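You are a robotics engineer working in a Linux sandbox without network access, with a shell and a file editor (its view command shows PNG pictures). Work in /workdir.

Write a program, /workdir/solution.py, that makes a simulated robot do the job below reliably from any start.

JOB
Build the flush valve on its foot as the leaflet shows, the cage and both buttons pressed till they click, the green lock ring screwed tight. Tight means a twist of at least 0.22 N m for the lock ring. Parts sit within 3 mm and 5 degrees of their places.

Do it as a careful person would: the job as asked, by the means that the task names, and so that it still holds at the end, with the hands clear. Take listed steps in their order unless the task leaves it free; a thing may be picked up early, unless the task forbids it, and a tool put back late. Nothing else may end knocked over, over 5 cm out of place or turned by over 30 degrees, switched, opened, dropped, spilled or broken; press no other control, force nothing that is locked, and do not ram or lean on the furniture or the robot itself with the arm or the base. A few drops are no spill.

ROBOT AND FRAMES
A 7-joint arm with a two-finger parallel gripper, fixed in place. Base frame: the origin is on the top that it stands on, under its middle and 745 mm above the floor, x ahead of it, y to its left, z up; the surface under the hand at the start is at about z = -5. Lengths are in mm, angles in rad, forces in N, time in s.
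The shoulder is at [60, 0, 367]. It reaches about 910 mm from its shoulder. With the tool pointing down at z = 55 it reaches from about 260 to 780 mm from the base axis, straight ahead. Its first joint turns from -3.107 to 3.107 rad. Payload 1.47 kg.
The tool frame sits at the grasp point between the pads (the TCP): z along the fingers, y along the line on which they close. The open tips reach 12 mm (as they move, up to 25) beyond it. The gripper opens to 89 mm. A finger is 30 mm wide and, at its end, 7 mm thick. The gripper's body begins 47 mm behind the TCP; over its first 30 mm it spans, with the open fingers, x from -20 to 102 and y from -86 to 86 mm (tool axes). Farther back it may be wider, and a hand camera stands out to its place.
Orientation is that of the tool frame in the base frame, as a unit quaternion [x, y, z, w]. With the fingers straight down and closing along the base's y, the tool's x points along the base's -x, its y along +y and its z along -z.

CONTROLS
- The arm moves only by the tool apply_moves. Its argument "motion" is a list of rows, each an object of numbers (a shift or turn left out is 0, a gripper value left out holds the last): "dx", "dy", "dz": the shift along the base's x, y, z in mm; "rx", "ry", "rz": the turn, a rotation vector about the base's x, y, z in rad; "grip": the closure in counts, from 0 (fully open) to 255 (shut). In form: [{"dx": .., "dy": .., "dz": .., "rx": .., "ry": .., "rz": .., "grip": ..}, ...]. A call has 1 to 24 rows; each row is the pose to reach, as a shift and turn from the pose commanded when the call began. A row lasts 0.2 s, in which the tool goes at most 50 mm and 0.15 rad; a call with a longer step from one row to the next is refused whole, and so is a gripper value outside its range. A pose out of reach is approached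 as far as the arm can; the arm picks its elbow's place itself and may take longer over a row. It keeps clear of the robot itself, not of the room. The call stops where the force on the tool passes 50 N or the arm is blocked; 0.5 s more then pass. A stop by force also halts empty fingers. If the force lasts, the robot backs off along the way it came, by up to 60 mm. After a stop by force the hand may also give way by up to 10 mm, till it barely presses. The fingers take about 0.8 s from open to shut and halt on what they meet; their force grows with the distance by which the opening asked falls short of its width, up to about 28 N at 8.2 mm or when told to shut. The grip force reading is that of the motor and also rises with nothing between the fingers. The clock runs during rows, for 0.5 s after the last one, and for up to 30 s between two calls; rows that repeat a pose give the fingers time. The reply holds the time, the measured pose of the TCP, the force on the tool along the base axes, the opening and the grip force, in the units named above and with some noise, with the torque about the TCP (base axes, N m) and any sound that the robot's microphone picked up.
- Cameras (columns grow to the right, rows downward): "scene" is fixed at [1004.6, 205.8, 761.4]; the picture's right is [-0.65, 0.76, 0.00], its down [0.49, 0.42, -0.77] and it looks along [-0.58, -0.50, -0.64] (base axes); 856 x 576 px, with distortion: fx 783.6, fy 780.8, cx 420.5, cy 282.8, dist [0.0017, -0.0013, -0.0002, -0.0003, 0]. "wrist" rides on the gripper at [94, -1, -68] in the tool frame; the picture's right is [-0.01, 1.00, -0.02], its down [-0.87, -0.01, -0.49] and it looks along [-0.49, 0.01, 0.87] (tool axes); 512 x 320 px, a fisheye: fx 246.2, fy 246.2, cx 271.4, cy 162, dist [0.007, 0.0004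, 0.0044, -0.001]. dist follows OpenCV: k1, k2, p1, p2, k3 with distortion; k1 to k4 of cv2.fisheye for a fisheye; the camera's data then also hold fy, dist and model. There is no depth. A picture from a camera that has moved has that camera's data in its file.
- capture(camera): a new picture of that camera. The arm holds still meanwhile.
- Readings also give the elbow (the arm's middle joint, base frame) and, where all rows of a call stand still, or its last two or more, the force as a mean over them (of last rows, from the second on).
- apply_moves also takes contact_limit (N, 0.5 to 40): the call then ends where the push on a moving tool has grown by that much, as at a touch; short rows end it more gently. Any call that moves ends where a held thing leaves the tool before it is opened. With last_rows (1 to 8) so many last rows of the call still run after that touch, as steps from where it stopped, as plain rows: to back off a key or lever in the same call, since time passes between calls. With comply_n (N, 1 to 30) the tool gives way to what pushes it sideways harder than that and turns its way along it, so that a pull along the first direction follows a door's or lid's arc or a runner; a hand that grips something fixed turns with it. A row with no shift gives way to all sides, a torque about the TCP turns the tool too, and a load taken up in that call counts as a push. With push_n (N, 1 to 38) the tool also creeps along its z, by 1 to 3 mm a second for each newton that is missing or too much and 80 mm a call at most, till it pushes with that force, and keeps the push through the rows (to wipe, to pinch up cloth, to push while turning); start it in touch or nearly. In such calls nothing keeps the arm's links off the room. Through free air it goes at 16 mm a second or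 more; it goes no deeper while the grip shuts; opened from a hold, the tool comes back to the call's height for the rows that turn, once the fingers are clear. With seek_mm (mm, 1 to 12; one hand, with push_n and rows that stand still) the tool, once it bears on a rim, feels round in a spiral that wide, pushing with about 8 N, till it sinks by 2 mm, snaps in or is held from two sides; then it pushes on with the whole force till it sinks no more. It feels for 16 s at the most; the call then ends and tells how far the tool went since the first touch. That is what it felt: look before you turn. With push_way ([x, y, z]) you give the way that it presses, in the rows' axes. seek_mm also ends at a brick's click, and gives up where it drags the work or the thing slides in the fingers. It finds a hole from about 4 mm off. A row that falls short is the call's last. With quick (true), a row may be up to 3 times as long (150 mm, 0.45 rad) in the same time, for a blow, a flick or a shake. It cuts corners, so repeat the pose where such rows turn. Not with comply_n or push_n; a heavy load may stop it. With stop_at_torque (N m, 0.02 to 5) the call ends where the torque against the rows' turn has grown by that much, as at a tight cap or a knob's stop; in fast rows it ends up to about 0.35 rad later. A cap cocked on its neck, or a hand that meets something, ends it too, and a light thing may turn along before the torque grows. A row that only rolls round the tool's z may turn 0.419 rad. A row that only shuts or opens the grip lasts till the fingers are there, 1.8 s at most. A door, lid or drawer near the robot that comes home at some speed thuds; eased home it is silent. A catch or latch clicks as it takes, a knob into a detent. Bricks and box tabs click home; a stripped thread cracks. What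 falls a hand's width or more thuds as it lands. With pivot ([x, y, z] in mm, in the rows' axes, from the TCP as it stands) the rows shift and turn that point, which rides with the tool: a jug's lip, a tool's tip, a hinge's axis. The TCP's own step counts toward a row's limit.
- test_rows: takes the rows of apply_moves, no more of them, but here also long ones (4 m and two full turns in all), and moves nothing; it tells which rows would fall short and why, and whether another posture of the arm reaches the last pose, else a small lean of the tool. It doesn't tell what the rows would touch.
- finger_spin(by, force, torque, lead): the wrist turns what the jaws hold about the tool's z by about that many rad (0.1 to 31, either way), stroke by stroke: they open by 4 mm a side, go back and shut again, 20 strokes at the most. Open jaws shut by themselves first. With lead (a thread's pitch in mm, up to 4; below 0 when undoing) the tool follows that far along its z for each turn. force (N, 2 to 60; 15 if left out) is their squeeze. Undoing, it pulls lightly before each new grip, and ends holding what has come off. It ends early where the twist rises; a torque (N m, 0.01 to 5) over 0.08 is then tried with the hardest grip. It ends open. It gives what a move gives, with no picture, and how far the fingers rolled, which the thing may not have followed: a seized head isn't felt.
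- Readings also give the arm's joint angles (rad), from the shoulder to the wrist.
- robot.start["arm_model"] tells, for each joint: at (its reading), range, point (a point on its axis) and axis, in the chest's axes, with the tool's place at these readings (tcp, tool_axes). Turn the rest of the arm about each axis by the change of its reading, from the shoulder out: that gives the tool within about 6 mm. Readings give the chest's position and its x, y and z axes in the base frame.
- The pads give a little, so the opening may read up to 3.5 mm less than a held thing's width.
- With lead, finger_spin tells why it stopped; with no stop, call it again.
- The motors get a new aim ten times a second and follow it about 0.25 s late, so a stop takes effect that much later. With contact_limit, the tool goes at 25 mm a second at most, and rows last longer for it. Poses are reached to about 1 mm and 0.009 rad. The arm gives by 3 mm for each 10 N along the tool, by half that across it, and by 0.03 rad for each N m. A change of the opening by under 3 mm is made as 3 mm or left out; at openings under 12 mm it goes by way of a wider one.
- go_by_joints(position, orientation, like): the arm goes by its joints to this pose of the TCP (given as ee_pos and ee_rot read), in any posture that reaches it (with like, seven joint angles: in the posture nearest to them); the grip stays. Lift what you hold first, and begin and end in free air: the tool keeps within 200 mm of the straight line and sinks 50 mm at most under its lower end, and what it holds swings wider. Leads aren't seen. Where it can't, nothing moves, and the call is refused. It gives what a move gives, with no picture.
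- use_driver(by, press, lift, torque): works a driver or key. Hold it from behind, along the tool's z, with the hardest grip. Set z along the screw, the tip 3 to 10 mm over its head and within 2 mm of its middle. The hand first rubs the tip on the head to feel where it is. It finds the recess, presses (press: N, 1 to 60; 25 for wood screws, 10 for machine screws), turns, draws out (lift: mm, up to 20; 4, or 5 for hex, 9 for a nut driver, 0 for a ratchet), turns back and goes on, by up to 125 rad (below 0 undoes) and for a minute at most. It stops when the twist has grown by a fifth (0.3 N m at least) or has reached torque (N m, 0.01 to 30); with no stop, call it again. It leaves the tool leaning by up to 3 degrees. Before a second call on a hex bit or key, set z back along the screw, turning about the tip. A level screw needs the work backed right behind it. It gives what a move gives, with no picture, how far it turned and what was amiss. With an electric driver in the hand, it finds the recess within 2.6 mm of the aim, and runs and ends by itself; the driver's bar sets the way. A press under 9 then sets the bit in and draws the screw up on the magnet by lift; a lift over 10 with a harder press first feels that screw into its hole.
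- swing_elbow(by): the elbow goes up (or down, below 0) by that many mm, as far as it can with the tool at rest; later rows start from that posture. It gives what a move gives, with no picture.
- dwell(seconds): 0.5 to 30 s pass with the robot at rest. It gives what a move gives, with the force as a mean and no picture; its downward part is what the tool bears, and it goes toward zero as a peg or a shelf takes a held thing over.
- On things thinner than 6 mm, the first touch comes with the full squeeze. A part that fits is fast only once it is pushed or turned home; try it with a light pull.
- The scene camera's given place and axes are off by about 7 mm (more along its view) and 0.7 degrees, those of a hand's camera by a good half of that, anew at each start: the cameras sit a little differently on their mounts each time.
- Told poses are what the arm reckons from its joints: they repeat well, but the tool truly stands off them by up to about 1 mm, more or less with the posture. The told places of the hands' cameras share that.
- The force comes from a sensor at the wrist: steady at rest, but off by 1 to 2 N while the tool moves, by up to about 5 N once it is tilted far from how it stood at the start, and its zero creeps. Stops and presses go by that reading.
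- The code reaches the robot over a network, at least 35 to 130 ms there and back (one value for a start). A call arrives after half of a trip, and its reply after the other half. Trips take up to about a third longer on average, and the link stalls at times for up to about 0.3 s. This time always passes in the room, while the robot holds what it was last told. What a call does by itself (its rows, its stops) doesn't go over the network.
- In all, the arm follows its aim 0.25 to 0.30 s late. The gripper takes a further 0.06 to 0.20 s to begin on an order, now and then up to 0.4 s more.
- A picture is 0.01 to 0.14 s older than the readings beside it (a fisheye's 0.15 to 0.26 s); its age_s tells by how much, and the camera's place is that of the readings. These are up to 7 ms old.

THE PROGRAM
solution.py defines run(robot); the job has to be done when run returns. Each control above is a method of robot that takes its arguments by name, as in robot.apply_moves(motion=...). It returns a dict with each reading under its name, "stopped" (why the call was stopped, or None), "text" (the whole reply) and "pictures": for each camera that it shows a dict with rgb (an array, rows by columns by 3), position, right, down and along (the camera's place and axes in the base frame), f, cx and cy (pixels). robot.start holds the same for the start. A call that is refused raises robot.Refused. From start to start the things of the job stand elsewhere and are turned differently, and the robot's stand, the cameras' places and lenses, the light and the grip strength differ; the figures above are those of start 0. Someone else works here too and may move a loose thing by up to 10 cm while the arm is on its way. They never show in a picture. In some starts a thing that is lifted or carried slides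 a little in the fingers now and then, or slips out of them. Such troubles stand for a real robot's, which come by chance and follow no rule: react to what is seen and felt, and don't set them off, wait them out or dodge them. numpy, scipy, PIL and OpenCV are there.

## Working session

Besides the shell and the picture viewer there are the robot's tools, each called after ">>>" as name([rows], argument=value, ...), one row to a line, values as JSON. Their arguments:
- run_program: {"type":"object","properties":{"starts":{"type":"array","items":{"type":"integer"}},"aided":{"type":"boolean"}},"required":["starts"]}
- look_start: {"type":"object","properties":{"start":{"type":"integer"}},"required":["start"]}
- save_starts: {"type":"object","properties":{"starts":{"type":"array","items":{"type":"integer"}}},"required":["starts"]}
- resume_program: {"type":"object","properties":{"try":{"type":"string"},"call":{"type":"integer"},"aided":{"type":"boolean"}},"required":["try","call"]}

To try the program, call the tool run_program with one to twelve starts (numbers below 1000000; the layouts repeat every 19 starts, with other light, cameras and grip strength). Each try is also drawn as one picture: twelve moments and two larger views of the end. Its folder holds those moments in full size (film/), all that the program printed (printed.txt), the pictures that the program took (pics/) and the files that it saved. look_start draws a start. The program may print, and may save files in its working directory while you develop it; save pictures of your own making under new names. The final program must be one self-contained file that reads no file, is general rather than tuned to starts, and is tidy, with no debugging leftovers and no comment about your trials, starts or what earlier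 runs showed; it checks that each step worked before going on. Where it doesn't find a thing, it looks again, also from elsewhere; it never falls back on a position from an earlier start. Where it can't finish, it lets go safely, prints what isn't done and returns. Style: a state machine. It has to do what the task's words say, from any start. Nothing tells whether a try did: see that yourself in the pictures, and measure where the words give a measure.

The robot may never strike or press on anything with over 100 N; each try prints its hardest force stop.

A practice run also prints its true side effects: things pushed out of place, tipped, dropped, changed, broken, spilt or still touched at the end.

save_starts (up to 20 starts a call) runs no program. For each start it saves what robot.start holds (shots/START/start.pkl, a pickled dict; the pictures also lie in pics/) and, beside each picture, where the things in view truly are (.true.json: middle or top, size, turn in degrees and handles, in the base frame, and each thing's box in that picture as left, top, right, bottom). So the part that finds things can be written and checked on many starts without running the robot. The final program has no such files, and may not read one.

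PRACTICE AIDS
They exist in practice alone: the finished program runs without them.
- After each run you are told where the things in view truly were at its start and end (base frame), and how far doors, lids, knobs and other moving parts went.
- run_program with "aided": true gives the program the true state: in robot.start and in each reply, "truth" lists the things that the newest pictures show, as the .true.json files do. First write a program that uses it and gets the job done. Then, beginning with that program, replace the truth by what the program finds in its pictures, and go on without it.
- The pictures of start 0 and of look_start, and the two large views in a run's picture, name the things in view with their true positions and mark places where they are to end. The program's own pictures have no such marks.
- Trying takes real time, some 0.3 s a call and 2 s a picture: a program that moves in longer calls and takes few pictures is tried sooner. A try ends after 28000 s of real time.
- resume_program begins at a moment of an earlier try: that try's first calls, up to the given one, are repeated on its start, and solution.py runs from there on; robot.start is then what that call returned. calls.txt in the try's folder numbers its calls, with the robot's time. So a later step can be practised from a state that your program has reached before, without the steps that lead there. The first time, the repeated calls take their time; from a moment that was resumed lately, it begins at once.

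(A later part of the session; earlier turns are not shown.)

```bash
cd /workdir
cp solution.py dev/solution_ctx7a.py; sed -n 420,900p solution.py
```

```text
                rod(p[5], p[6] - 105 * a[6], 65), rod(p[6] - 105 * a[6], p[6], 52), (hand, tool)]


# ------------------------------------------------------------------ vision

def camera_frame(picture):
    u, _, v = np.linalg.svd(np.c_[picture["right"], picture["down"], picture["along"]])
    return pose(picture["position"], u @ v)


class Mount:
    """How far a camera truly sits from its told place."""

    PLAY = np.array([5, 5, 10, 0.01, 0.01, 0.01])

    def __init__(self):
        self.error = np.zeros(6)


class View:
    """One picture with its camera; hiders are the robot's own (shape, frame) pairs."""

    def __init__(self, picture, mount, hiders=()):
        self.rgb = np.asarray(picture["rgb"], np.float32)
        self.told, self.mount, self.hiders = camera_frame(picture), mount, list(hiders)
        self.focal = np.array([picture["f"], picture.get("fy", picture["f"])])
        self.centre = np.array([picture["cx"], picture["cy"]])
        self.fisheye = picture.get("model") == "fisheye"
        self.dist = np.array(picture.get("dist", np.zeros(5)), float)
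        self.size = np.array(self.rgb.shape[1::-1])
        self.masks = {}
        opponent = np.array([[0.3, 0.5, 0.2], [1.0, -1.0, 0.0], [0.5, 0.5, -1.0]], np.float32)
        self.tones = cv2.GaussianBlur(self.rgb, (0, 0), 0.6) @ opponent.T
        self.glare = ramp(self.rgb.max(2), 244, 252)    # too bright to have its true colour

    @property
    def frame(self):
        return self.told @ twist(self.mount.error)

    def doubt(self, frame):
        """How far off, in mm, a place may be that was measured in this picture."""
        return norm(frame[:3, 3] - self.frame[:3, 3]) / 150

    def project(self, points, frame=None):
        frame = self.frame if frame is None else frame
        local = (np.asarray(points, float) - frame[:3, 3]) @ frame[:3, :3]
        x, y, z = np.moveaxis(local, -1, 0)
        k = self.dist
        if self.fisheye:
            r = np.hypot(x, y) + 1e-9
            angle = np.arctan2(r, z)
            gain = angle * np.polyval([*k[3::-1], 1], np.minimum(angle, 1.3) ** 2) / r
            u, v = x * gain, y * gain
        else:
            x, y = x / np.maximum(z, 1), y / np.maximum(z, 1)
            r2 = np.minimum(x * x + y * y, 2)
            gain = np.polyval([k[4], k[1], k[0], 1], r2)
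            u = x * gain + 2 * k[2] * x * y + k[3] * (r2 + 2 * x * x)
            v = y * gain + 2 * k[3] * x * y + k[2] * (r2 + 2 * y * y)
        return np.stack([u, v], -1) * self.focal + self.centre

    def rays(self, pixels):
        flat = ((np.asarray(pixels, float) - self.centre) / self.focal).reshape(-1, 1, 2)
        undo = cv2.fisheye.undistortPoints if self.fisheye else cv2.undistortPoints
        flat = undo(flat, np.eye(3), self.dist)[:, 0]
        return unit(np.c_[flat, np.ones(len(flat))]) @ self.frame[:3, :3].T

    def on_level(self, pixels, height, up=UP):
        """Where the rays of these pixels come down to that height."""
        eye, rays = self.frame[:3, 3], self.rays(pixels)
        return eye + rays * ((height - eye @ up) / np.minimum(rays @ up, -1e-3))[:, None]

    def inside(self, pixels, margin=3):
        good = ((pixels > margin) & (pixels < self.size - 1 - margin)).all(-1)
        if self.fisheye:
            good &= norm((pixels - self.centre) / self.focal, axis=-1) < 1.0
        return good

    def shows(self, points, others=()):
        """Which points lie in the picture and are hidden by nothing that is known."""
        eye = self.frame[:3, 3]
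        reach, rays = norm(points - eye, axis=1), unit(points - eye)
        good = self.inside(self.project(points))
        for shape, frame in (*others, *self.hiders):
            good[good] = shape.hits(frame, eye, rays[good], -0.5).min(0) > reach[good] - 2
        return good

    def outline(self, shape, frame, others=()):
        """Like Shape.outline, without what is hidden or outside the picture."""
        points, tangents, plain = shape.outline(frame, self.frame[:3, 3])
        plain[plain > 0] *= self.shows(apply(frame, points[plain > 0]), others)
        return points, tangents, plain

    def find_edges(self, points, tangents, reach):
        """For each model point: the likeliest picture edge across it, its normal and weight."""
        pixels = self.project(points)
        along = unit(self.project(points + 0.2 * tangents) - pixels)
        normal = along[:, ::-1] * [1, -1]
        offsets = np.arange(-reach - 1, reach + 1.1, 0.5)
        grid = pixels[:, None] + offsets[:, None] * normal[:, None]
        profile = sum(cv2.remap(self.tones, (grid + s * along[:, None]).astype(np.float32), None,
                                cv2.INTER_CUBIC, borderMode=cv2.BORDER_REPLICATE)
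                      for s in (-1.2, 0, 1.2)) / 3
        slope = norm(profile[:, 2:] - profile[:, :-2], axis=2)
        before, peak, after = slope[:, :-2], slope[:, 1:-1], slope[:, 2:]
        floor = 3.0 + 0.02 * profile[:, 2:-2, 0]
        merit = np.sqrt(ramp(peak / floor, 0.8, 7)) * (peak >= before) * (peak > after)
        best = np.arange(len(points)), (merit * np.exp(-(offsets[2:-2] / reach) ** 2)).argmax(1)
        bend = np.minimum(before[best] - 2 * peak[best] + after[best], -1e-6)
        offset = offsets[2:-2][best[1]] + np.clip((before[best] - after[best]) / bend, -1, 1) / 4
        return pixels + offset[:, None] * normal, normal, merit[best]

    def colours(self):
        """How much each pixel looks like each of the parts' colours, from 0 to 1."""
        rgb = cv2.GaussianBlur(self.rgb, (0, 0), 0.8)
        light, logs = rgb.mean(2), np.log(rgb + 8)
        red, blue = logs[..., 0] - logs[..., 1], logs[..., 2] - logs[..., 1]
        tint, warmth = np.dstack([red, blue]), red - blue
        rows, columns = np.mgrid[2:self.size[1]:6, 2:self.size[0]:6].reshape(2, -1)
        spots = self.on_level(np.c_[columns, rows], 0)
        lit = (light[rows, columns] > 70) & (self.glare[rows, columns] < 1)
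        near = lit & (norm(spots - SHOULDER * [1, 1, 0], axis=1) < 900) & (spots[:, 0] > 0)
        tints, warmths = tint[rows, columns], warmth[rows, columns]
        near = near if near.sum() > 200 else np.ones_like(near)
        wood = near & (warmths >= np.percentile(warmths[near], 85) * 0.72 - 1e-3)
        table = np.median(tints[wood], 0)
        pale = lit & (warmths < 0.5 * (table[0] - table[1])) & (norm(tints, axis=1) < 0.18)
        white = np.median(tints[pale], 0) if pale.sum() > 150 else 0.12 * table
        paleness = (table - tint) @ (table - white) / max(norm(table - white) ** 2, 0.01)
        shade = light / np.median(light[rows, columns][wood])
        bare = (ramp(-abs(paleness), -0.85, -0.6) * (shade > 0.6)).astype(np.float32)
        sheen = cv2.blur(bare * paleness, (91, 91)) / (cv2.blur(bare, (91, 91)) + 0.05)
        paleness = (paleness - sheen) / np.maximum(1 - sheen, 0.6)
        red, blue = red - white[0], blue - white[1]
        maps = {"red": ramp(red + np.minimum(blue, 0) / 3, 0.42, 0.62),
                "blue": ramp(blue - red, 0.2, 0.45) * ramp(blue, -0.05, 0.1),
                "green": ramp(-red, 0.06, 0.22) * ramp(-blue, -0.05, 0.1),
                "yellow": ramp(table[1] - white[1] - blue, 0.3, 0.6) * ramp(shade, 0.15, 0.3)}
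        plain = 1 - np.maximum.reduce([maps[name] for name in VIVID])
        neutral = ramp(paleness, 0.3, 0.65) * plain
        maps["yellow"] *= plain
        maps["black"] = plain * np.maximum(ramp(-shade, -0.5, -0.28),
                                           neutral * ramp(-shade, -0.8, -0.55))
        maps["grey"] = np.maximum(neutral, 0.5 * plain * ramp(-shade, -0.35, -0.2))
        maps["white"] = np.maximum(neutral * ramp(shade, 0.35, 0.7),
                                   ramp(paleness, 0.15, 0.4) * ramp(shade, 1.15, 1.3) * plain)
        rings = [cv2.circle(np.zeros((33, 33), np.uint8), (16, 16), r, 1) for r in (7, 11, 16)]
        around = np.max([cv2.erode(light, ring) for ring in rings], axis=0)
        maps["hole"] = ramp(1 - light / (around + 1), 0.15, 0.4) * ramp(around, 50, 80)
        return {name: value.astype(np.float32) for name, value in maps.items()}

    def grain(self):
        """The edge direction at each pixel, as a doubled angle, scaled by the edge's strength."""
        dx = cv2.Sobel(self.tones, cv2.CV_32F, 1, 0) / 8
        dy = cv2.Sobel(self.tones, cv2.CV_32F, 0, 1) / 8
        field = np.dstack([(dx * dx - dy * dy).sum(2), (2 * dx * dy).sum(2)])
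        field = cv2.GaussianBlur(field, (0, 0), 0.8)
        strength = np.sqrt(norm(field, axis=2)) / (2.5 + 0.015 * self.tones[..., 0])
        return (unit(field) * ramp(strength, 0.6, 2)[..., None]).astype(np.float32)

    def covered(self, others):
        """Which pixels show the robot or one of these known things."""
        eye, key = self.frame[:3, 3], self.frame.tobytes()
        if key not in self.masks:
            rows, columns = np.mgrid[0:self.size[1]:2, 0:self.size[0]:2]
            self.masks = {key: self.rays(np.dstack([columns, rows]) + 0.5).reshape(*rows.shape, 3)}
        rays = self.masks[key]
        total = np.zeros(rays.shape[:2], bool)
        for shape, frame in (*others, *self.hiders):
            key = shape, frame.tobytes()
            if key not in self.masks:
                toward = apply(frame, shape.middle) - eye
                gap = toward @ toward - (shape.span + 4) ** 2
                mask = rays @ toward > (np.sqrt(gap) if gap > 0 else -np.inf)
                hits = shape.hits(frame, eye, rays[mask], -2.0)
                mask[mask] = np.isfinite(hits[[s.colour != "wood" for s in shape.solids]]).any(0)
                self.masks[key] = mask
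            total |= self.masks[key]
        return cv2.resize(total.astype(np.float32), tuple(self.size))


class Fit:
    """A shape to be fitted to views; slack is how freely it may shift and turn in axes."""

    def __init__(self, shape, frame, views, slack, axes=None, others=()):
        self.shape, self.frame, self.views, self.others = shape, frame, views, others
        self.slack = np.array(slack, float) + 1e-5
        self.axes = np.eye(3) if axes is None else axes
        self.moved = np.zeros(6)
        self.support = self.seen = 0.0

    @property
    def pivot(self):
        return apply(self.frame, self.shape.middle * UP)

    def move(self, step):
        self.moved += step
        about = pose(self.pivot, self.axes)
        self.frame = about @ twist(step) @ inv(about) @ self.frame


def refine(fits, reaches=(5, 4, 3, 2, 2), mount=None):
    """Pull the shapes' edges onto the pictures' edges; a given mount is corrected along."""
    slack = np.concatenate([Mount.PLAY] + [fit.slack for fit in fits])
    for reach in reaches:
        rows, gaps, weights = [], [], []
        for number, fit in enumerate(fits, 1):
            fit.seen = agreed = 0.0
            for view in fit.views:
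                points, tangents, plain = view.outline(fit.shape, fit.frame, fit.others)
                shown = plain > 0
                if shown.sum() < 6:
                    continue
                points = apply(fit.frame, points[shown])
                edge, normal, merit = view.find_edges(
                    points, tangents[shown] @ fit.frame[:3, :3].T, reach)
                pixels = view.project(points + np.eye(4, 3, -1)[:, None] * 0.01)
                slope = ((pixels[1:] - pixels[0]) * normal).sum(2).T / 0.01
                row = np.zeros((len(points), len(slack)))
                row[:, 6 * number:6 * number + 6] = np.c_[
                    slope @ fit.axes, np.cross(points - fit.pivot, slope) @ fit.axes]
                if view.mount is mount:
                    eye, axes = view.frame[:3, 3], view.frame[:3, :3]
                    row[:, :6] = -np.c_[slope @ axes, np.cross(points - eye, slope) @ axes]
                rows.append(row)
                gaps.append(((edge - pixels[0]) * normal).sum(1))
                weights.append((merit * plain[shown]) ** 2)
                fit.seen += (plain ** 2).sum()
                agreed += (plain[shown] ** 2 * ramp(merit, 0, 0.6))[abs(gaps[-1]) < 1.2].sum()
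            fit.support = agreed / max(fit.seen, 10)
        if not rows:
            return
        rows, gaps, weights = map(np.concatenate, (rows, gaps, weights))
        moved = np.concatenate([mount.error if mount else np.zeros(6)] + [f.moved for f in fits])
        step = np.zeros(len(slack))
        for scale in (1.0, 0.5, 0.3):
            trust = weights / (1 + ((gaps - rows @ step) / (scale * reach)) ** 2)
            step = np.linalg.solve(rows.T @ (rows * trust[:, None]) + np.diag(slack ** -2.0),
                                   rows.T @ (gaps * trust) - moved / slack ** 2)
        if mount:
            mount.error = mount.error + step[:6]
        for fit, part in zip(fits, step[6:].reshape(-1, 6)):
            fit.move(part)


def match(view, shape, frames, reach, others=(), up=UP):
    """Slide the shape's colours and edges, in each of frames, over the picture by up to
    reach mm. Gives the best likeness (1 at most) and that frame, shifted on its level."""
    eye, middle = view.frame[:3, 3], apply(frames[0], shape.middle)
    pixel = view.project(middle)
    if not view.inside(pixel, -15):
        return 0.0, frames[0]
    scale = view.focal[0] / max(norm(middle - eye), 2 * shape.span)
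    stride = max(1.0, shape.span * scale / 24)
    half, slide = int(1.2 * shape.span * scale / stride) + 5, int(reach * scale / stride) + 1
    steps = np.arange(-half - slide, half + slide + 1) * stride
    grid = (np.dstack(np.meshgrid(steps, steps)) + pixel).astype(np.float32)
    rays = view.rays(grid[slide:-slide, slide:-slide])

    def cut(image):
        return cv2.remap(image, grid, None, cv2.INTER_LINEAR)

    def overlap(image, stencil):
        return cv2.matchTemplate(image, stencil.astype(np.float32), cv2.TM_CCORR)

    free, telling = (1 - cut(view.covered(others))) * view.inside(grid, 0), 1 - 0.7 * cut(view.glare)
    names = sorted({solid.colour for solid in shape.solids} - {"wood"})
    labels = np.array([[*names, "wood"].index(solid.colour) for solid in shape.solids])
    maps = [cut(view.colours[name]) * free for name in names]
    grain = cut(cv2.GaussianBlur(view.grain, (0, 0), 0.7 * stride)) * (0.9 + 0.3 * stride)
    grain = (grain * (free / np.maximum(norm(grain, axis=2), 1))[..., None]).astype(np.float32)
    best = 0.0, frames[0]
    for frame in frames:
        hits = shape.hits(frame, eye, rays)
        drawn = np.where(np.isfinite(hits.min(0)), labels[hits.argmin(0)], len(names))
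        drawn = drawn.reshape(2 * half + 1, -1)
        body = (drawn < len(names)).astype(np.uint8)
        halo = cv2.dilate(body, np.ones((7, 7))) - cv2.dilate(body, np.ones((3, 3)))
        areas = np.array([overlap(free, drawn == i).clip(0.1) for i in range(len(names))])
        filled = np.array([overlap(image, drawn == i) for i, image in enumerate(maps)])
        fill = (filled * areas ** -0.4).sum(0) / (areas ** 0.6).sum(0)
        spill = overlap(maps[areas.sum((1, 2)).argmax()] * telling, halo) / (overlap(free, halo) + 1)

        points, tangents, plain = shape.outline(frame, eye)
        points, tangents, plain = points[plain > 0], tangents[plain > 0], plain[plain > 0]
        spots, ahead = view.project(apply(frame, [points, points + 0.2 * tangents]))
        angle = 2 * heading((ahead - spots).T)
        columns, rows = ((spots - pixel) / stride + half).round().clip(0, 2 * half).astype(int).T
        lines = np.zeros((*drawn.shape, 3))
        lines[rows, columns] = np.c_[-np.cos(angle), -np.sin(angle), 1 + 0 * angle] * plain[:, None]
        edges = overlap(grain, lines[..., :2]) / (overlap(free, lines[..., 2]) + 3)

        likeness = np.sqrt(np.maximum(fill - 0.6 * spill, 0) * ramp(edges, 0, 0.85)
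                           * ramp(areas.sum(0) / (body.sum() + 1), 0.05, 0.8))
        row, column = np.unravel_index(likeness.argmax(), likeness.shape)
        if likeness[row, column] > best[0]:
            seen = pixel + stride * (np.array([column, row]) - slide)
            shift = view.on_level(seen, middle @ up, up)[0] - middle
            best = float(likeness[row, column]), shifted(frame, shift)
    return best


def find_rib(view, frame, most, others=()):
    """The cage's frame, rolled about its axis to where its rib shows as a yellow stripe. If there
    is none, the roll is the one within most rad that best suits the cage's outline."""
    angles, heights = circle(72), np.r_[3, 8, 46:80:6, 81:89:2]    # not at the windows
    points = apply(frame, [32.5 * level(angle) + height * UP for angle in angles for height in heights])
    aside = 9 * unit(np.cross(points - view.frame[:3, 3], frame[:3, 2]))
    pixels = view.project([points, points - aside, points + aside]).astype(np.float32)
    yellow, *beside = cv2.remap(view.colours["yellow"], pixels, None, cv2.INTER_LINEAR)
    shown = view.shows(points, [*others, (DRUM, frame)]).reshape(len(angles), -1)
    stripe = ((yellow - np.max(beside, 0)).reshape(shown.shape) * shown).mean(1)
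    likely = angles[stripe > max(0.06, 0.6 * stripe.max())]
    most = most if shown[0].mean() > 0.2 else min(most, 0.7)
    coarse = likely if len(likely) else np.linspace(-most, most, 3 + 2 * int(most / 0.3))
    for angles in (coarse, np.linspace(-0.12, 0.12, 7)):
        best = match(view, SHAPES["valve cage"], [frame @ spin(angle) for angle in angles], 3, others)[1]
        frame = pose(frame[:3, 3], best[:3, :3])
    return frame


def find_in_hand(view, name, tool, expected, bias):
    """Fit a held part. It may have slid between the pads; bias favours that it has not."""
    shape, across = SHAPES[name], tool[:3, 1]

    def fitted(frame, slack, reaches):
        axis = frame[:3, 2]
        side = unit(np.cross(across, axis))
        fit = Fit(shape, frame, [view], [*slack, 0.03 * (name in KEYED)],
                  np.c_[side, np.cross(axis, side), axis])
        refine([fit], reaches)
        return fit

    def rolled(frame, most):
        return find_rib(view, frame, most) if name == "valve cage" else frame

    def merit(fit):
        slide = apply(fit.frame @ inv(expected), pads[:3, 3]) - pads[:3, 3]
        tilt = fit.frame[:3, 2] - expected[:3, 2]
        return (fit.support * min(1, 1.1 * fit.seen / (plain.seen + 1)) - 0.2 * norm(tilt)
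                - 0.13 * np.tanh(norm(slide) / 6) - 0.004 * norm(slide))

    plain = fitted(rolled(expected, 0.1), [1, 1, 0.05, 0, 0.001], (5, 4, 3, 2, 2))
    pads, found = pose(apply(tool, 16 * UP)), []
    facing = unit(view.frame[:3, 3] - apply(expected, shape.middle))
    for angle in np.arange(-6, 7) * 0.09:
        frame = pads @ pose(axes=rot(across * angle)) @ inv(pads) @ expected
        found.append(match(view, shape, [frame, shifted(frame, -8 * UP)], 20, up=facing))
    frames = [plain.frame] + [frame for _, frame in sorted(found, key=first, reverse=True)[:5]]
    frames += [rolled(frame, np.pi) for frame in frames[:3]]
    slid = max((fitted(frame, [4, 2, 4, 0.005, 0.2], (9, 7, 5, 4, 3, 2, 2)) for frame in frames),
               key=merit)
    if merit(slid) > max(0.33, (1 + bias) * plain.support + 0.3 * bias):
        return slid
    plain.move(np.r_[-plain.moved[:3].clip(-1.5, 1.5) / 2, 0, 0, 0])
    return plain


def blobs(view, look, z, others):
    """Pixels of the ten plainest patches at height z that have a thing's colour and size."""
    steps = np.arange(-950, 950, look.size / 2.5)
    spots = np.dstack(np.meshgrid(steps[steps > -350], steps, z)) + SHOULDER * [1, 1, 0]
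    pixels = view.project(spots).astype(np.float32)
    image = cv2.blur(view.colours[look.colour] * (1 - view.covered(others)), (3, 3))
    chart = cv2.remap(image, pixels, None, cv2.INTER_LINEAR, borderMode=cv2.BORDER_REPLICATE)
    chart = cv2.GaussianBlur(chart, (0, 0), 1.5)
    around = np.sort([np.roll(chart, (7 * level(angle)[:2]).round().astype(int), (0, 1))
                      for angle in circle(10)], axis=0)
    patch = chart - around[3:9].mean(0)
    peaks = (patch >= cv2.dilate(patch, np.ones((7, 7)))) & (patch > 0.1) & view.inside(pixels)
    peaks &= norm(spots - SHOULDER, axis=2) < 1000
    return pixels[peaks][np.argsort(-patch[peaks])[:10]]


class World:
    """What is known of where things are."""

    def __init__(self):
        self.table = -5.0
        self.places = {}
        self.doubt = {}
        self.overview = None
        self.pixels = {}
        self.refuted = []
        self.ground = [SHOULDER[:2]]

    def others(self, *left_out):
        return [(SHAPES[name], frame) for name, frame in self.places.items()
                if name not in left_out]

    def masking(self, name):
        """The things that may hide this one or be taken for it."""
        return self.others(name, "foot") if LOOKS[name].colour in VIVID else self.others(name)

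    def put(self, name, frame, doubt):
        self.places[name], self.doubt[name] = frame, doubt
        if doubt < 3 or name == "leaflet":
            self.ground.append(frame[:2, 3])

    def note(self, view, name, frame):
        self.put(name, frame, view.doubt(frame))
        if not view.fisheye:
            self.pixels[name] = view.project(apply(frame, SHAPES[name].middle))

    def refute(self, name):
        self.refuted.append((name, apply(self.places.pop(name), SHAPES[name].middle)))

    def gap(self, centres, radii, left_out=()):
        """For each row of balls, the least distance to the things on the table."""
        things = [(SHAPES[name], frame, self.doubt[name]) for name, frame in self.places.items()
                  if name not in left_out]
        if "leaflet" in self.places:
            things.append((WALL, self.places["leaflet"], 0))
        least = np.full(centres.shape[:-1], 60.0)
        radii = np.broadcast_to(radii, least.shape)
        for shape, frame, doubt in things:
            near = norm(centres - apply(frame, shape.middle), axis=-1) < shape.span + radii + 60
            distance = shape.distance(frame, centres[near]) - radii[near] - doubt
            least[near] = np.minimum(least[near], distance)
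        return least.min(-1)

    def free_spots(self, name, near):
        """A few roomy spots of bare table in easy reach, with a cost for each."""
        spots = np.array([(SHOULDER + reach * level(angle)) * (1, 1, 0) + self.table * UP
                          for reach in range(290, 590, 30) for angle in circle(90)])
        hull = cv2.convexHull(np.array(self.ground, np.float32))
        spots = spots[[cv2.pointPolygonTest(hull, spot[:2], True) > -60 for spot in spots]]
        columns = spots[:, None] + np.outer([10, 60, 110], UP)
        room = np.minimum(self.gap(columns, 55, [name]),
                          PEDESTAL.distance(np.eye(4), columns).min(1) - 80)
        around = [reach * level(angle) for reach in (15, 30, 45, 60) for angle in circle(16)]
        patches = (spots[:, None] + around).reshape(-1, 3)
        view = self.overview
        clutter = np.maximum.reduce([norm(view.grain, axis=2), *view.colours.values()])
        clutter = cv2.remap(clutter, view.project(patches).astype(np.float32).reshape(len(spots), -1, 2),
                            None, cv2.INTER_LINEAR)
        clutter = np.where(view.shows(patches, self.others()).reshape(clutter.shape), clutter, 0.35)
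        cost = (5 * ramp(-room, -45, 0) ** 2 + np.maximum(-room, 0) + 5 * clutter.mean(1)
                + (norm(spots - near, axis=1) + norm(spots - self.places["foot"][:3, 3], axis=1)) / 300)
        if "leaflet" in self.places:    # it stands at the wall, facing the table's open edge
            cost += 2.5 * ramp(apply(inv(self.places["leaflet"]), spots)[:, 0], 220, 450)
        chosen = []
        for index in np.argsort(cost):
            if len(chosen) < 3 and all(norm(spots[index] - spots[i]) > 70 for i in chosen):
                chosen.append(index)
        return spots[chosen], cost[chosen] - cost.min()

    @staticmethod
    def turned(name, frame, angles):
        """The frame turned about the upright through the thing's middle."""
        if abs(frame[2, 2]) > 0.999 and name not in KEYED:
            return [frame]
        middle = pose(apply(frame, SHAPES[name].middle))
        return [middle @ spin(angle) @ inv(middle) @ frame for angle in angles]

    @staticmethod
    def propped(view, name, frame, rise):
        """Ways to lie on or against something that look much like frame in the picture."""
        middle = apply(frame, SHAPES[name].middle)
        spot = view.on_level(view.project(middle), middle[2] + rise)[0]
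        return [pose(spot, rot(tilt * level(angle))) @ pose(-middle) @ frame
                for tilt, angle in [(0, 0), *itertools.product((0.3, 0.6), circle(8))]]

    def lies_flat(self, name, frame):
        """Whether the thing rests on the table alone."""
        return any(abs(rest[2, 2] - frame[2, 2]) < 0.002
                   and abs(self.table + rest[2, 3] - frame[2, 3]) < 2 for rest in LOOKS[name].rests)

    def share_buried(self, name, frame, doubt):
        """How much of a part would have to be inside the foot."""
        if name not in SEATS or "foot" not in self.places:
            return 0.0
        gaps = SHAPES["foot"].distance(self.places["foot"], apply(frame, SHAPES[name].points))
        return (gaps < -doubt - self.doubt["foot"]).mean()

    def home_in(self, view, name, frames, reach):
        """How well the best place near these frames agrees with the picture, and that place."""
        shape, others = SHAPES[name], self.others(name)
        likeness, frame = match(view, shape, frames, reach, self.masking(name))
```

>>> run_program(starts=[200,201,202,203,204,205,206,207,208,209])

```text
start 200: the program ran to its end; ended at 538 s after 249 calls; force stops 0; side effects: none; picture: runs/058_start200/film.png
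truly, at the start (base frame, mm): valve seal middle [554.0, 62.0, 4.0], turned 42.0 degrees; overflow tube middle [551.0, -31.0, 49.0], turned 143.0 degrees; float middle [178.0, -177.0, 11.0], turned -46.0 degrees; button bracket middle [256.0, 5.0, 7.0], turned 118.0 degrees; valve cage middle [307.0, -236.0, 23.0], turned -89.0 degrees; lock ring middle [445.0, -191.0, 9.0], turned 93.0 degrees; full flush button middle [525.0, 185.0, 5.0], turned 66.0 degrees; half flush button middle [811.0, -87.0, 3.0], turned -44.0 degrees; leaflet middle [563.0, -354.0, 129.0], turned -139.0 degrees
truly, at the end (base frame, mm): valve seal middle [418.0, -82.0, 36.0], turned 37.0 degrees; overflow tube middle [418.0, -82.0, 84.0], turned 137.0 degrees; button bracket middle [411.0, -73.0, 111.0], turned -142.0 degrees; valve cage middle [416.0, -80.0, 75.0], turned -141.0 degrees; lock ring middle [418.0, -82.0, 122.0], turned 86.0 degrees; full flush button middle [400.0, -41.0, 137.0], turned 49.0 degrees; half flush button middle [382.0, -55.0, 137.0], turned -48.0 degrees; leaflet middle [563.0, -354.0, 129.0], turned -139.0 degrees
The flush valve is built.

start 201: the program ran to its end; ended at 591 s after 274 calls; force stops 0; side effects: none; picture: runs/058_start201/film.png
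truly, at the start (base frame, mm): valve seal middle [477.0, 573.0, 4.0], turned 144.0 degrees; overflow tube middle [167.0, 489.0, 49.0], turned -102.0 degrees; float middle [207.0, 431.0, 11.0], turned 42.0 degrees; button bracket middle [200.0, 329.0, 7.0], turned -83.0 degrees; valve cage middle [382.0, 304.0, 25.0], turned 124.0 degrees; lock ring middle [339.0, 671.0, 9.0], turned 52.0 degrees; full flush button middle [295.0, 521.0, 5.0], turned 73.0 degrees; half flush button middle [618.0, 525.0, 3.0], turned 71.0 degrees; leaflet middle [542.0, 236.0, 129.0], turned -132.0 degrees
truly, at the end (base frame, mm): valve seal middle [341.0, 384.0, 36.0], turned 148.0 degrees; overflow tube middle [341.0, 385.0, 84.0], turned -100.0 degrees; button bracket middle [333.0, 394.0, 111.0], turned -133.0 degrees; valve cage middle [339.0, 387.0, 75.0], turned -133.0 degrees; lock ring middle [341.0, 385.0, 122.0], turned 48.0 degrees; full flush button middle [318.0, 423.0, 137.0], turned 44.0 degrees; half flush button middle [302.0, 407.0, 137.0], turned 141.0 degrees; leaflet middle [542.0, 236.0, 129.0], turned -132.0 degrees
pick: the float has moved
insert: the button bracket does not go in
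The flush valve is built.

start 202: the program ran to its end; ended at 547 s after 237 calls; force stops 0; side effects: none; picture: runs/058_start202/film.png
truly, at the start (base frame, mm): valve seal middle [381.0, 152.0, 3.0], turned 84.0 degrees; overflow tube middle [213.0, -46.0, 48.0], turned -91.0 degrees; float middle [106.0, -292.0, 9.0], turned -65.0 degrees; button bracket middle [216.0, -189.0, 5.0], turned 83.0 degrees; valve cage middle [479.0, -47.0, 22.0], turned 32.0 degrees; lock ring middle [268.0, 54.0, 7.0], turned -116.0 degrees; full flush button middle [482.0, 74.0, 3.0], turned 81.0 degrees; half flush button middle [463.0, 235.0, 2.0], turned -140.0 degrees; leaflet middle [485.0, -318.0, 128.0], turned -145.0 degrees; button stand middle [649.0, 125.0, 8.0], turned -106.0 degrees
truly, at the end (base frame, mm): valve seal middle [349.0, -75.0, 35.0], turned 80.0 degrees; overflow tube middle [349.0, -75.0, 83.0], turned -95.0 degrees; button bracket middle [340.0, -65.0, 110.0], turned -138.0 degrees; valve cage middle [347.0, -73.0, 74.0], turned -138.0 degrees; lock ring middle [349.0, -75.0, 121.0], turned -172.0 degrees; full flush button middle [328.0, -34.0, 136.0], turned 46.0 degrees; half flush button middle [310.0, -49.0, 136.0], turned 75.0 degrees; leaflet middle [485.0, -318.0, 128.0], turned -145.0 degrees
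The flush valve is built.

start 203: the program ran to its end; ended at 557 s after 237 calls; force stops 0; side effects: none; picture: runs/058_start203/film.png
truly, at the start (base frame, mm): valve seal middle [483.0, -274.0, 0.0], turned 99.0 degrees; overflow tube middle [267.0, -31.0, 45.0], turned -170.0 degrees; float middle [371.0, -45.0, 7.0], turned -62.0 degrees; button bracket middle [215.0, -240.0, 3.0], turned -161.0 degrees; valve cage middle [155.0, -279.0, 20.0], turned -6.0 degrees; lock ring middle [510.0, -106.0, 5.0], turned 86.0 degrees; full flush button middle [601.0, -289.0, 1.0], turned 144.0 degrees; half flush button middle [633.0, -25.0, -1.0], turned -28.0 degrees; leaflet middle [375.0, -447.0, 126.0], turned 179.0 degrees; button stand middle [595.0, -218.0, 6.0], turned -153.0 degrees
truly, at the end (base frame, mm): overflow tube middle [336.0, -175.0, 80.0], turned -169.0 degrees; button bracket middle [335.0, -163.0, 107.0], turned -180.0 degrees; valve cage middle [335.0, -172.0, 71.0], turned -178.0 degrees; lock ring middle [335.0, -175.0, 118.0], turned 80.0 degrees; full flush button middle [346.0, -131.0, 133.0], turned 4.0 degrees; half flush button middle [323.0, -131.0, 133.0], turned 20.0 degrees; leaflet middle [375.0, -447.0, 126.0], turned 179.0 degrees; button stand middle [595.0, -218.0, 6.0], turned -153.0 degrees
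The flush valve is built.

start 204: the program ran to its end; ended at 603 s after 282 calls; force stops 0; side effects: none; picture: runs/058_start204/film.png
truly, at the start (base frame, mm): valve seal middle [391.0, -375.0, 0.0], turned 17.0 degrees; overflow tube middle [578.0, -213.0, 45.0], turned -82.0 degrees; float middle [96.0, -452.0, 6.0], turned -68.0 degrees; button bracket middle [299.0, -107.0, 2.0], turned 129.0 degrees; valve cage middle [100.0, -370.0, 19.0], turned -80.0 degrees; lock ring middle [435.0, -135.0, 4.0], turned 9.0 degrees; full flush button middle [477.0, -437.0, 0.0], turned -26.0 degrees; half flush button middle [456.0, -258.0, -2.0], turned -34.0 degrees; button stand middle [550.0, -302.0, 5.0], turned 171.0 degrees
truly, at the end (base frame, mm): valve seal middle [241.0, -304.0, 32.0], turned 11.0 degrees; overflow tube middle [240.0, -304.0, 80.0], turned -77.0 degrees; button bracket middle [240.0, -292.0, 106.0], turned -177.0 degrees; valve cage middle [240.0, -301.0, 70.0], turned -177.0 degrees; lock ring middle [240.0, -304.0, 117.0], turned 3.0 degrees; full flush button middle [250.0, -260.0, 133.0], turned 14.0 degrees; half flush button middle [227.0, -261.0, 133.0], turned -84.0 degrees; leaflet middle [299.0, -597.0, 125.0], turned -178.0 degrees
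pick: the valve seal has moved
carry: the part slipped out of the fingers
pick: the part slipped out of the fingers
The flush valve is built.

start 205: the program ran to its end; ended at 667 s after 303 calls; force stops 0; side effects: none; picture: runs/058_start205/film.png
truly, at the start (base frame, mm): valve seal middle [729.0, -462.0, 4.0], turned -116.0 degrees; overflow tube middle [658.0, -215.0, 49.0], turned 34.0 degrees; float middle [598.0, -229.0, 10.0], turned 161.0 degrees; button bracket middle [477.0, -108.0, 6.0], turned 171.0 degrees; valve cage middle [163.0, -265.0, 23.0], turned 176.0 degrees; lock ring middle [22.0, -281.0, 8.0], turned -6.0 degrees; full flush button middle [644.0, -425.0, 4.0], turned -31.0 degrees; half flush button middle [716.0, -382.0, 2.0], turned 86.0 degrees; leaflet middle [333.0, -549.0, 129.0], turned 175.0 degrees
truly, at the end (base frame, mm): valve seal middle [376.0, -278.0, 36.0], turned -106.0 degrees; overflow tube middle [376.0, -278.0, 84.0], turned 36.0 degrees; button bracket middle [376.0, -266.0, 110.0], turned -177.0 degrees; valve cage middle [377.0, -275.0, 74.0], turned -176.0 degrees; lock ring middle [377.0, -278.0, 121.0], turned 32.0 degrees; full flush button middle [386.0, -234.0, 136.0], turned 14.0 degrees; half flush button middle [363.0, -235.0, 136.0], turned -60.0 degrees; leaflet middle [333.0, -549.0, 129.0], turned 175.0 degrees
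carry: the part slipped out of the fingers
pick: the part slipped out of the fingers
pick: the valve cage has moved
The flush valve is built.

start 206: the program ran to its end; ended at 511 s after 242 calls; force stops 0; side effects: none; picture: runs/058_start206/film.png
truly, at the start (base frame, mm): valve seal middle [596.0, -379.0, 2.0], turned 153.0 degrees; overflow tube middle [331.0, -368.0, 47.0], turned -33.0 degrees; float middle [443.0, -346.0, 8.0], turned -19.0 degrees; button bracket middle [79.0, -246.0, 4.0], turned 52.0 degrees; valve cage middle [242.0, -91.0, 21.0], turned 49.0 degrees; lock ring middle [191.0, -289.0, 6.0], turned -77.0 degrees; full flush button middle [470.0, -177.0, 2.0], turned 103.0 degrees; half flush button middle [590.0, -217.0, 1.0], turned 17.0 degrees; leaflet middle [307.0, -559.0, 127.0], turned -174.0 degrees; button stand middle [670.0, -281.0, 7.0], turned -133.0 degrees
truly, at the end (base frame, mm): valve seal middle [326.0, -267.0, 34.0], turned 159.0 degrees; overflow tube middle [326.0, -267.0, 82.0], turned -27.0 degrees; button bracket middle [324.0, -254.0, 109.0], turned -174.0 degrees; valve cage middle [325.0, -264.0, 73.0], turned -173.0 degrees; lock ring middle [325.0, -267.0, 120.0], turned -80.0 degrees; full flush button middle [331.0, -222.0, 135.0], turned 10.0 degrees; half flush button middle [309.0, -224.0, 135.0], turned -80.0 degrees; leaflet middle [307.0, -559.0, 127.0], turned -174.0 degrees
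pick: the full flush button has moved
The flush valve is built.

start 207: the program ran to its end; ended at 518 s after 232 calls; force stops 0; side effects: none; picture: runs/058_start207/film.png
truly, at the start (base frame, mm): valve seal middle [202.0, -291.0, 6.0], turned -136.0 degrees; overflow tube middle [571.0, -131.0, 51.0], turned -112.0 degrees; float middle [711.0, -140.0, 13.0], turned 6.0 degrees; button bracket middle [438.0, -223.0, 9.0], turned -174.0 degrees; valve cage middle [263.0, -26.0, 25.0], turned 126.0 degrees; full flush button middle [428.0, -51.0, 7.0], turned 54.0 degrees; half flush button middle [502.0, -103.0, 5.0], turned 64.0 degrees
truly, at the end (base frame, mm): valve seal middle [314.0, -177.0, 38.0], turned -135.0 degrees; overflow tube middle [314.0, -176.0, 86.0], turned -111.0 degrees; button bracket middle [314.0, -165.0, 113.0], turned -177.0 degrees; valve cage middle [314.0, -174.0, 77.0], turned -179.0 degrees; lock ring middle [314.0, -177.0, 124.0], turned -141.0 degrees; full flush button middle [324.0, -133.0, 139.0], turned 7.0 degrees; half flush button middle [301.0, -134.0, 139.0], turned -61.0 degrees; leaflet middle [315.0, -433.0, 131.0], turned 177.0 degrees; button stand middle [577.0, -241.0, 12.0], turned 161.0 degrees
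The flush valve is built.

start 208: the program ran to its end; ended at 539 s after 237 calls; force stops 0; side effects: none; picture: runs/058_start208/film.png
truly, at the start (base frame, mm): valve seal middle [525.0, 31.0, 6.0], turned 154.0 degrees; overflow tube middle [457.0, 167.0, 51.0], turned 168.0 degrees; float middle [308.0, -316.0, 13.0], turned 157.0 degrees; button bracket middle [378.0, -261.0, 9.0], turned -144.0 degrees; valve cage middle [96.0, -285.0, 26.0], turned -155.0 degrees; lock ring middle [219.0, -133.0, 11.0], turned 171.0 degrees; full flush button middle [507.0, -155.0, 7.0], turned -19.0 degrees; half flush button middle [689.0, -43.0, 5.0], turned -21.0 degrees; button stand middle [621.0, 45.0, 12.0], turned -120.0 degrees
truly, at the end (base frame, mm): valve seal middle [366.0, -139.0, 38.0], turned 150.0 degrees; overflow tube middle [366.0, -139.0, 86.0], turned 163.0 degrees; button bracket middle [358.0, -130.0, 113.0], turned -140.0 degrees; valve cage middle [364.0, -137.0, 77.0], turned -139.0 degrees; lock ring middle [366.0, -139.0, 124.0], turned 158.0 degrees; full flush button middle [346.0, -99.0, 139.0], turned 52.0 degrees; half flush button middle [329.0, -113.0, 139.0], turned 81.0 degrees; leaflet middle [557.0, -349.0, 131.0], turned -135.0 degrees
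The flush valve is built.

start 209: the program ran to its end; ended at 652 s after 278 calls; force stops 0; side effects: none; picture: runs/058_start209/film.png
truly, at the start (base frame, mm): valve seal middle [470.0, -300.0, 4.0], turned -91.0 degrees; overflow tube middle [632.0, -485.0, 49.0], turned -149.0 degrees; float middle [476.0, -178.0, 10.0], turned -116.0 degrees; button bracket middle [340.0, -104.0, 6.0], turned -23.0 degrees; valve cage middle [206.0, -423.0, 23.0], turned -98.0 degrees; lock ring middle [217.0, -298.0, 8.0], turned 122.0 degrees; full flush button middle [747.0, -338.0, 4.0], turned -124.0 degrees; half flush button middle [291.0, -217.0, 2.0], turned 147.0 degrees; leaflet middle [307.0, -573.0, 129.0], turned -180.0 degrees
truly, at the end (base frame, mm): valve seal middle [348.0, -304.0, 36.0], turned -96.0 degrees; overflow tube middle [348.0, -304.0, 84.0], turned -156.0 degrees; button bracket middle [349.0, -292.0, 110.0], turned 173.0 degrees; valve cage middle [348.0, -301.0, 74.0], turned 174.0 degrees; lock ring middle [348.0, -304.0, 121.0], turned 107.0 degrees; full flush button middle [364.0, -262.0, 136.0], turned 113.0 degrees; half flush button middle [341.0, -260.0, 136.0], turned 66.0 degrees; leaflet middle [307.0, -573.0, 129.0], turned -180.0 degrees
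carry: the part slipped out of the fingers
The flush valve is built.
```

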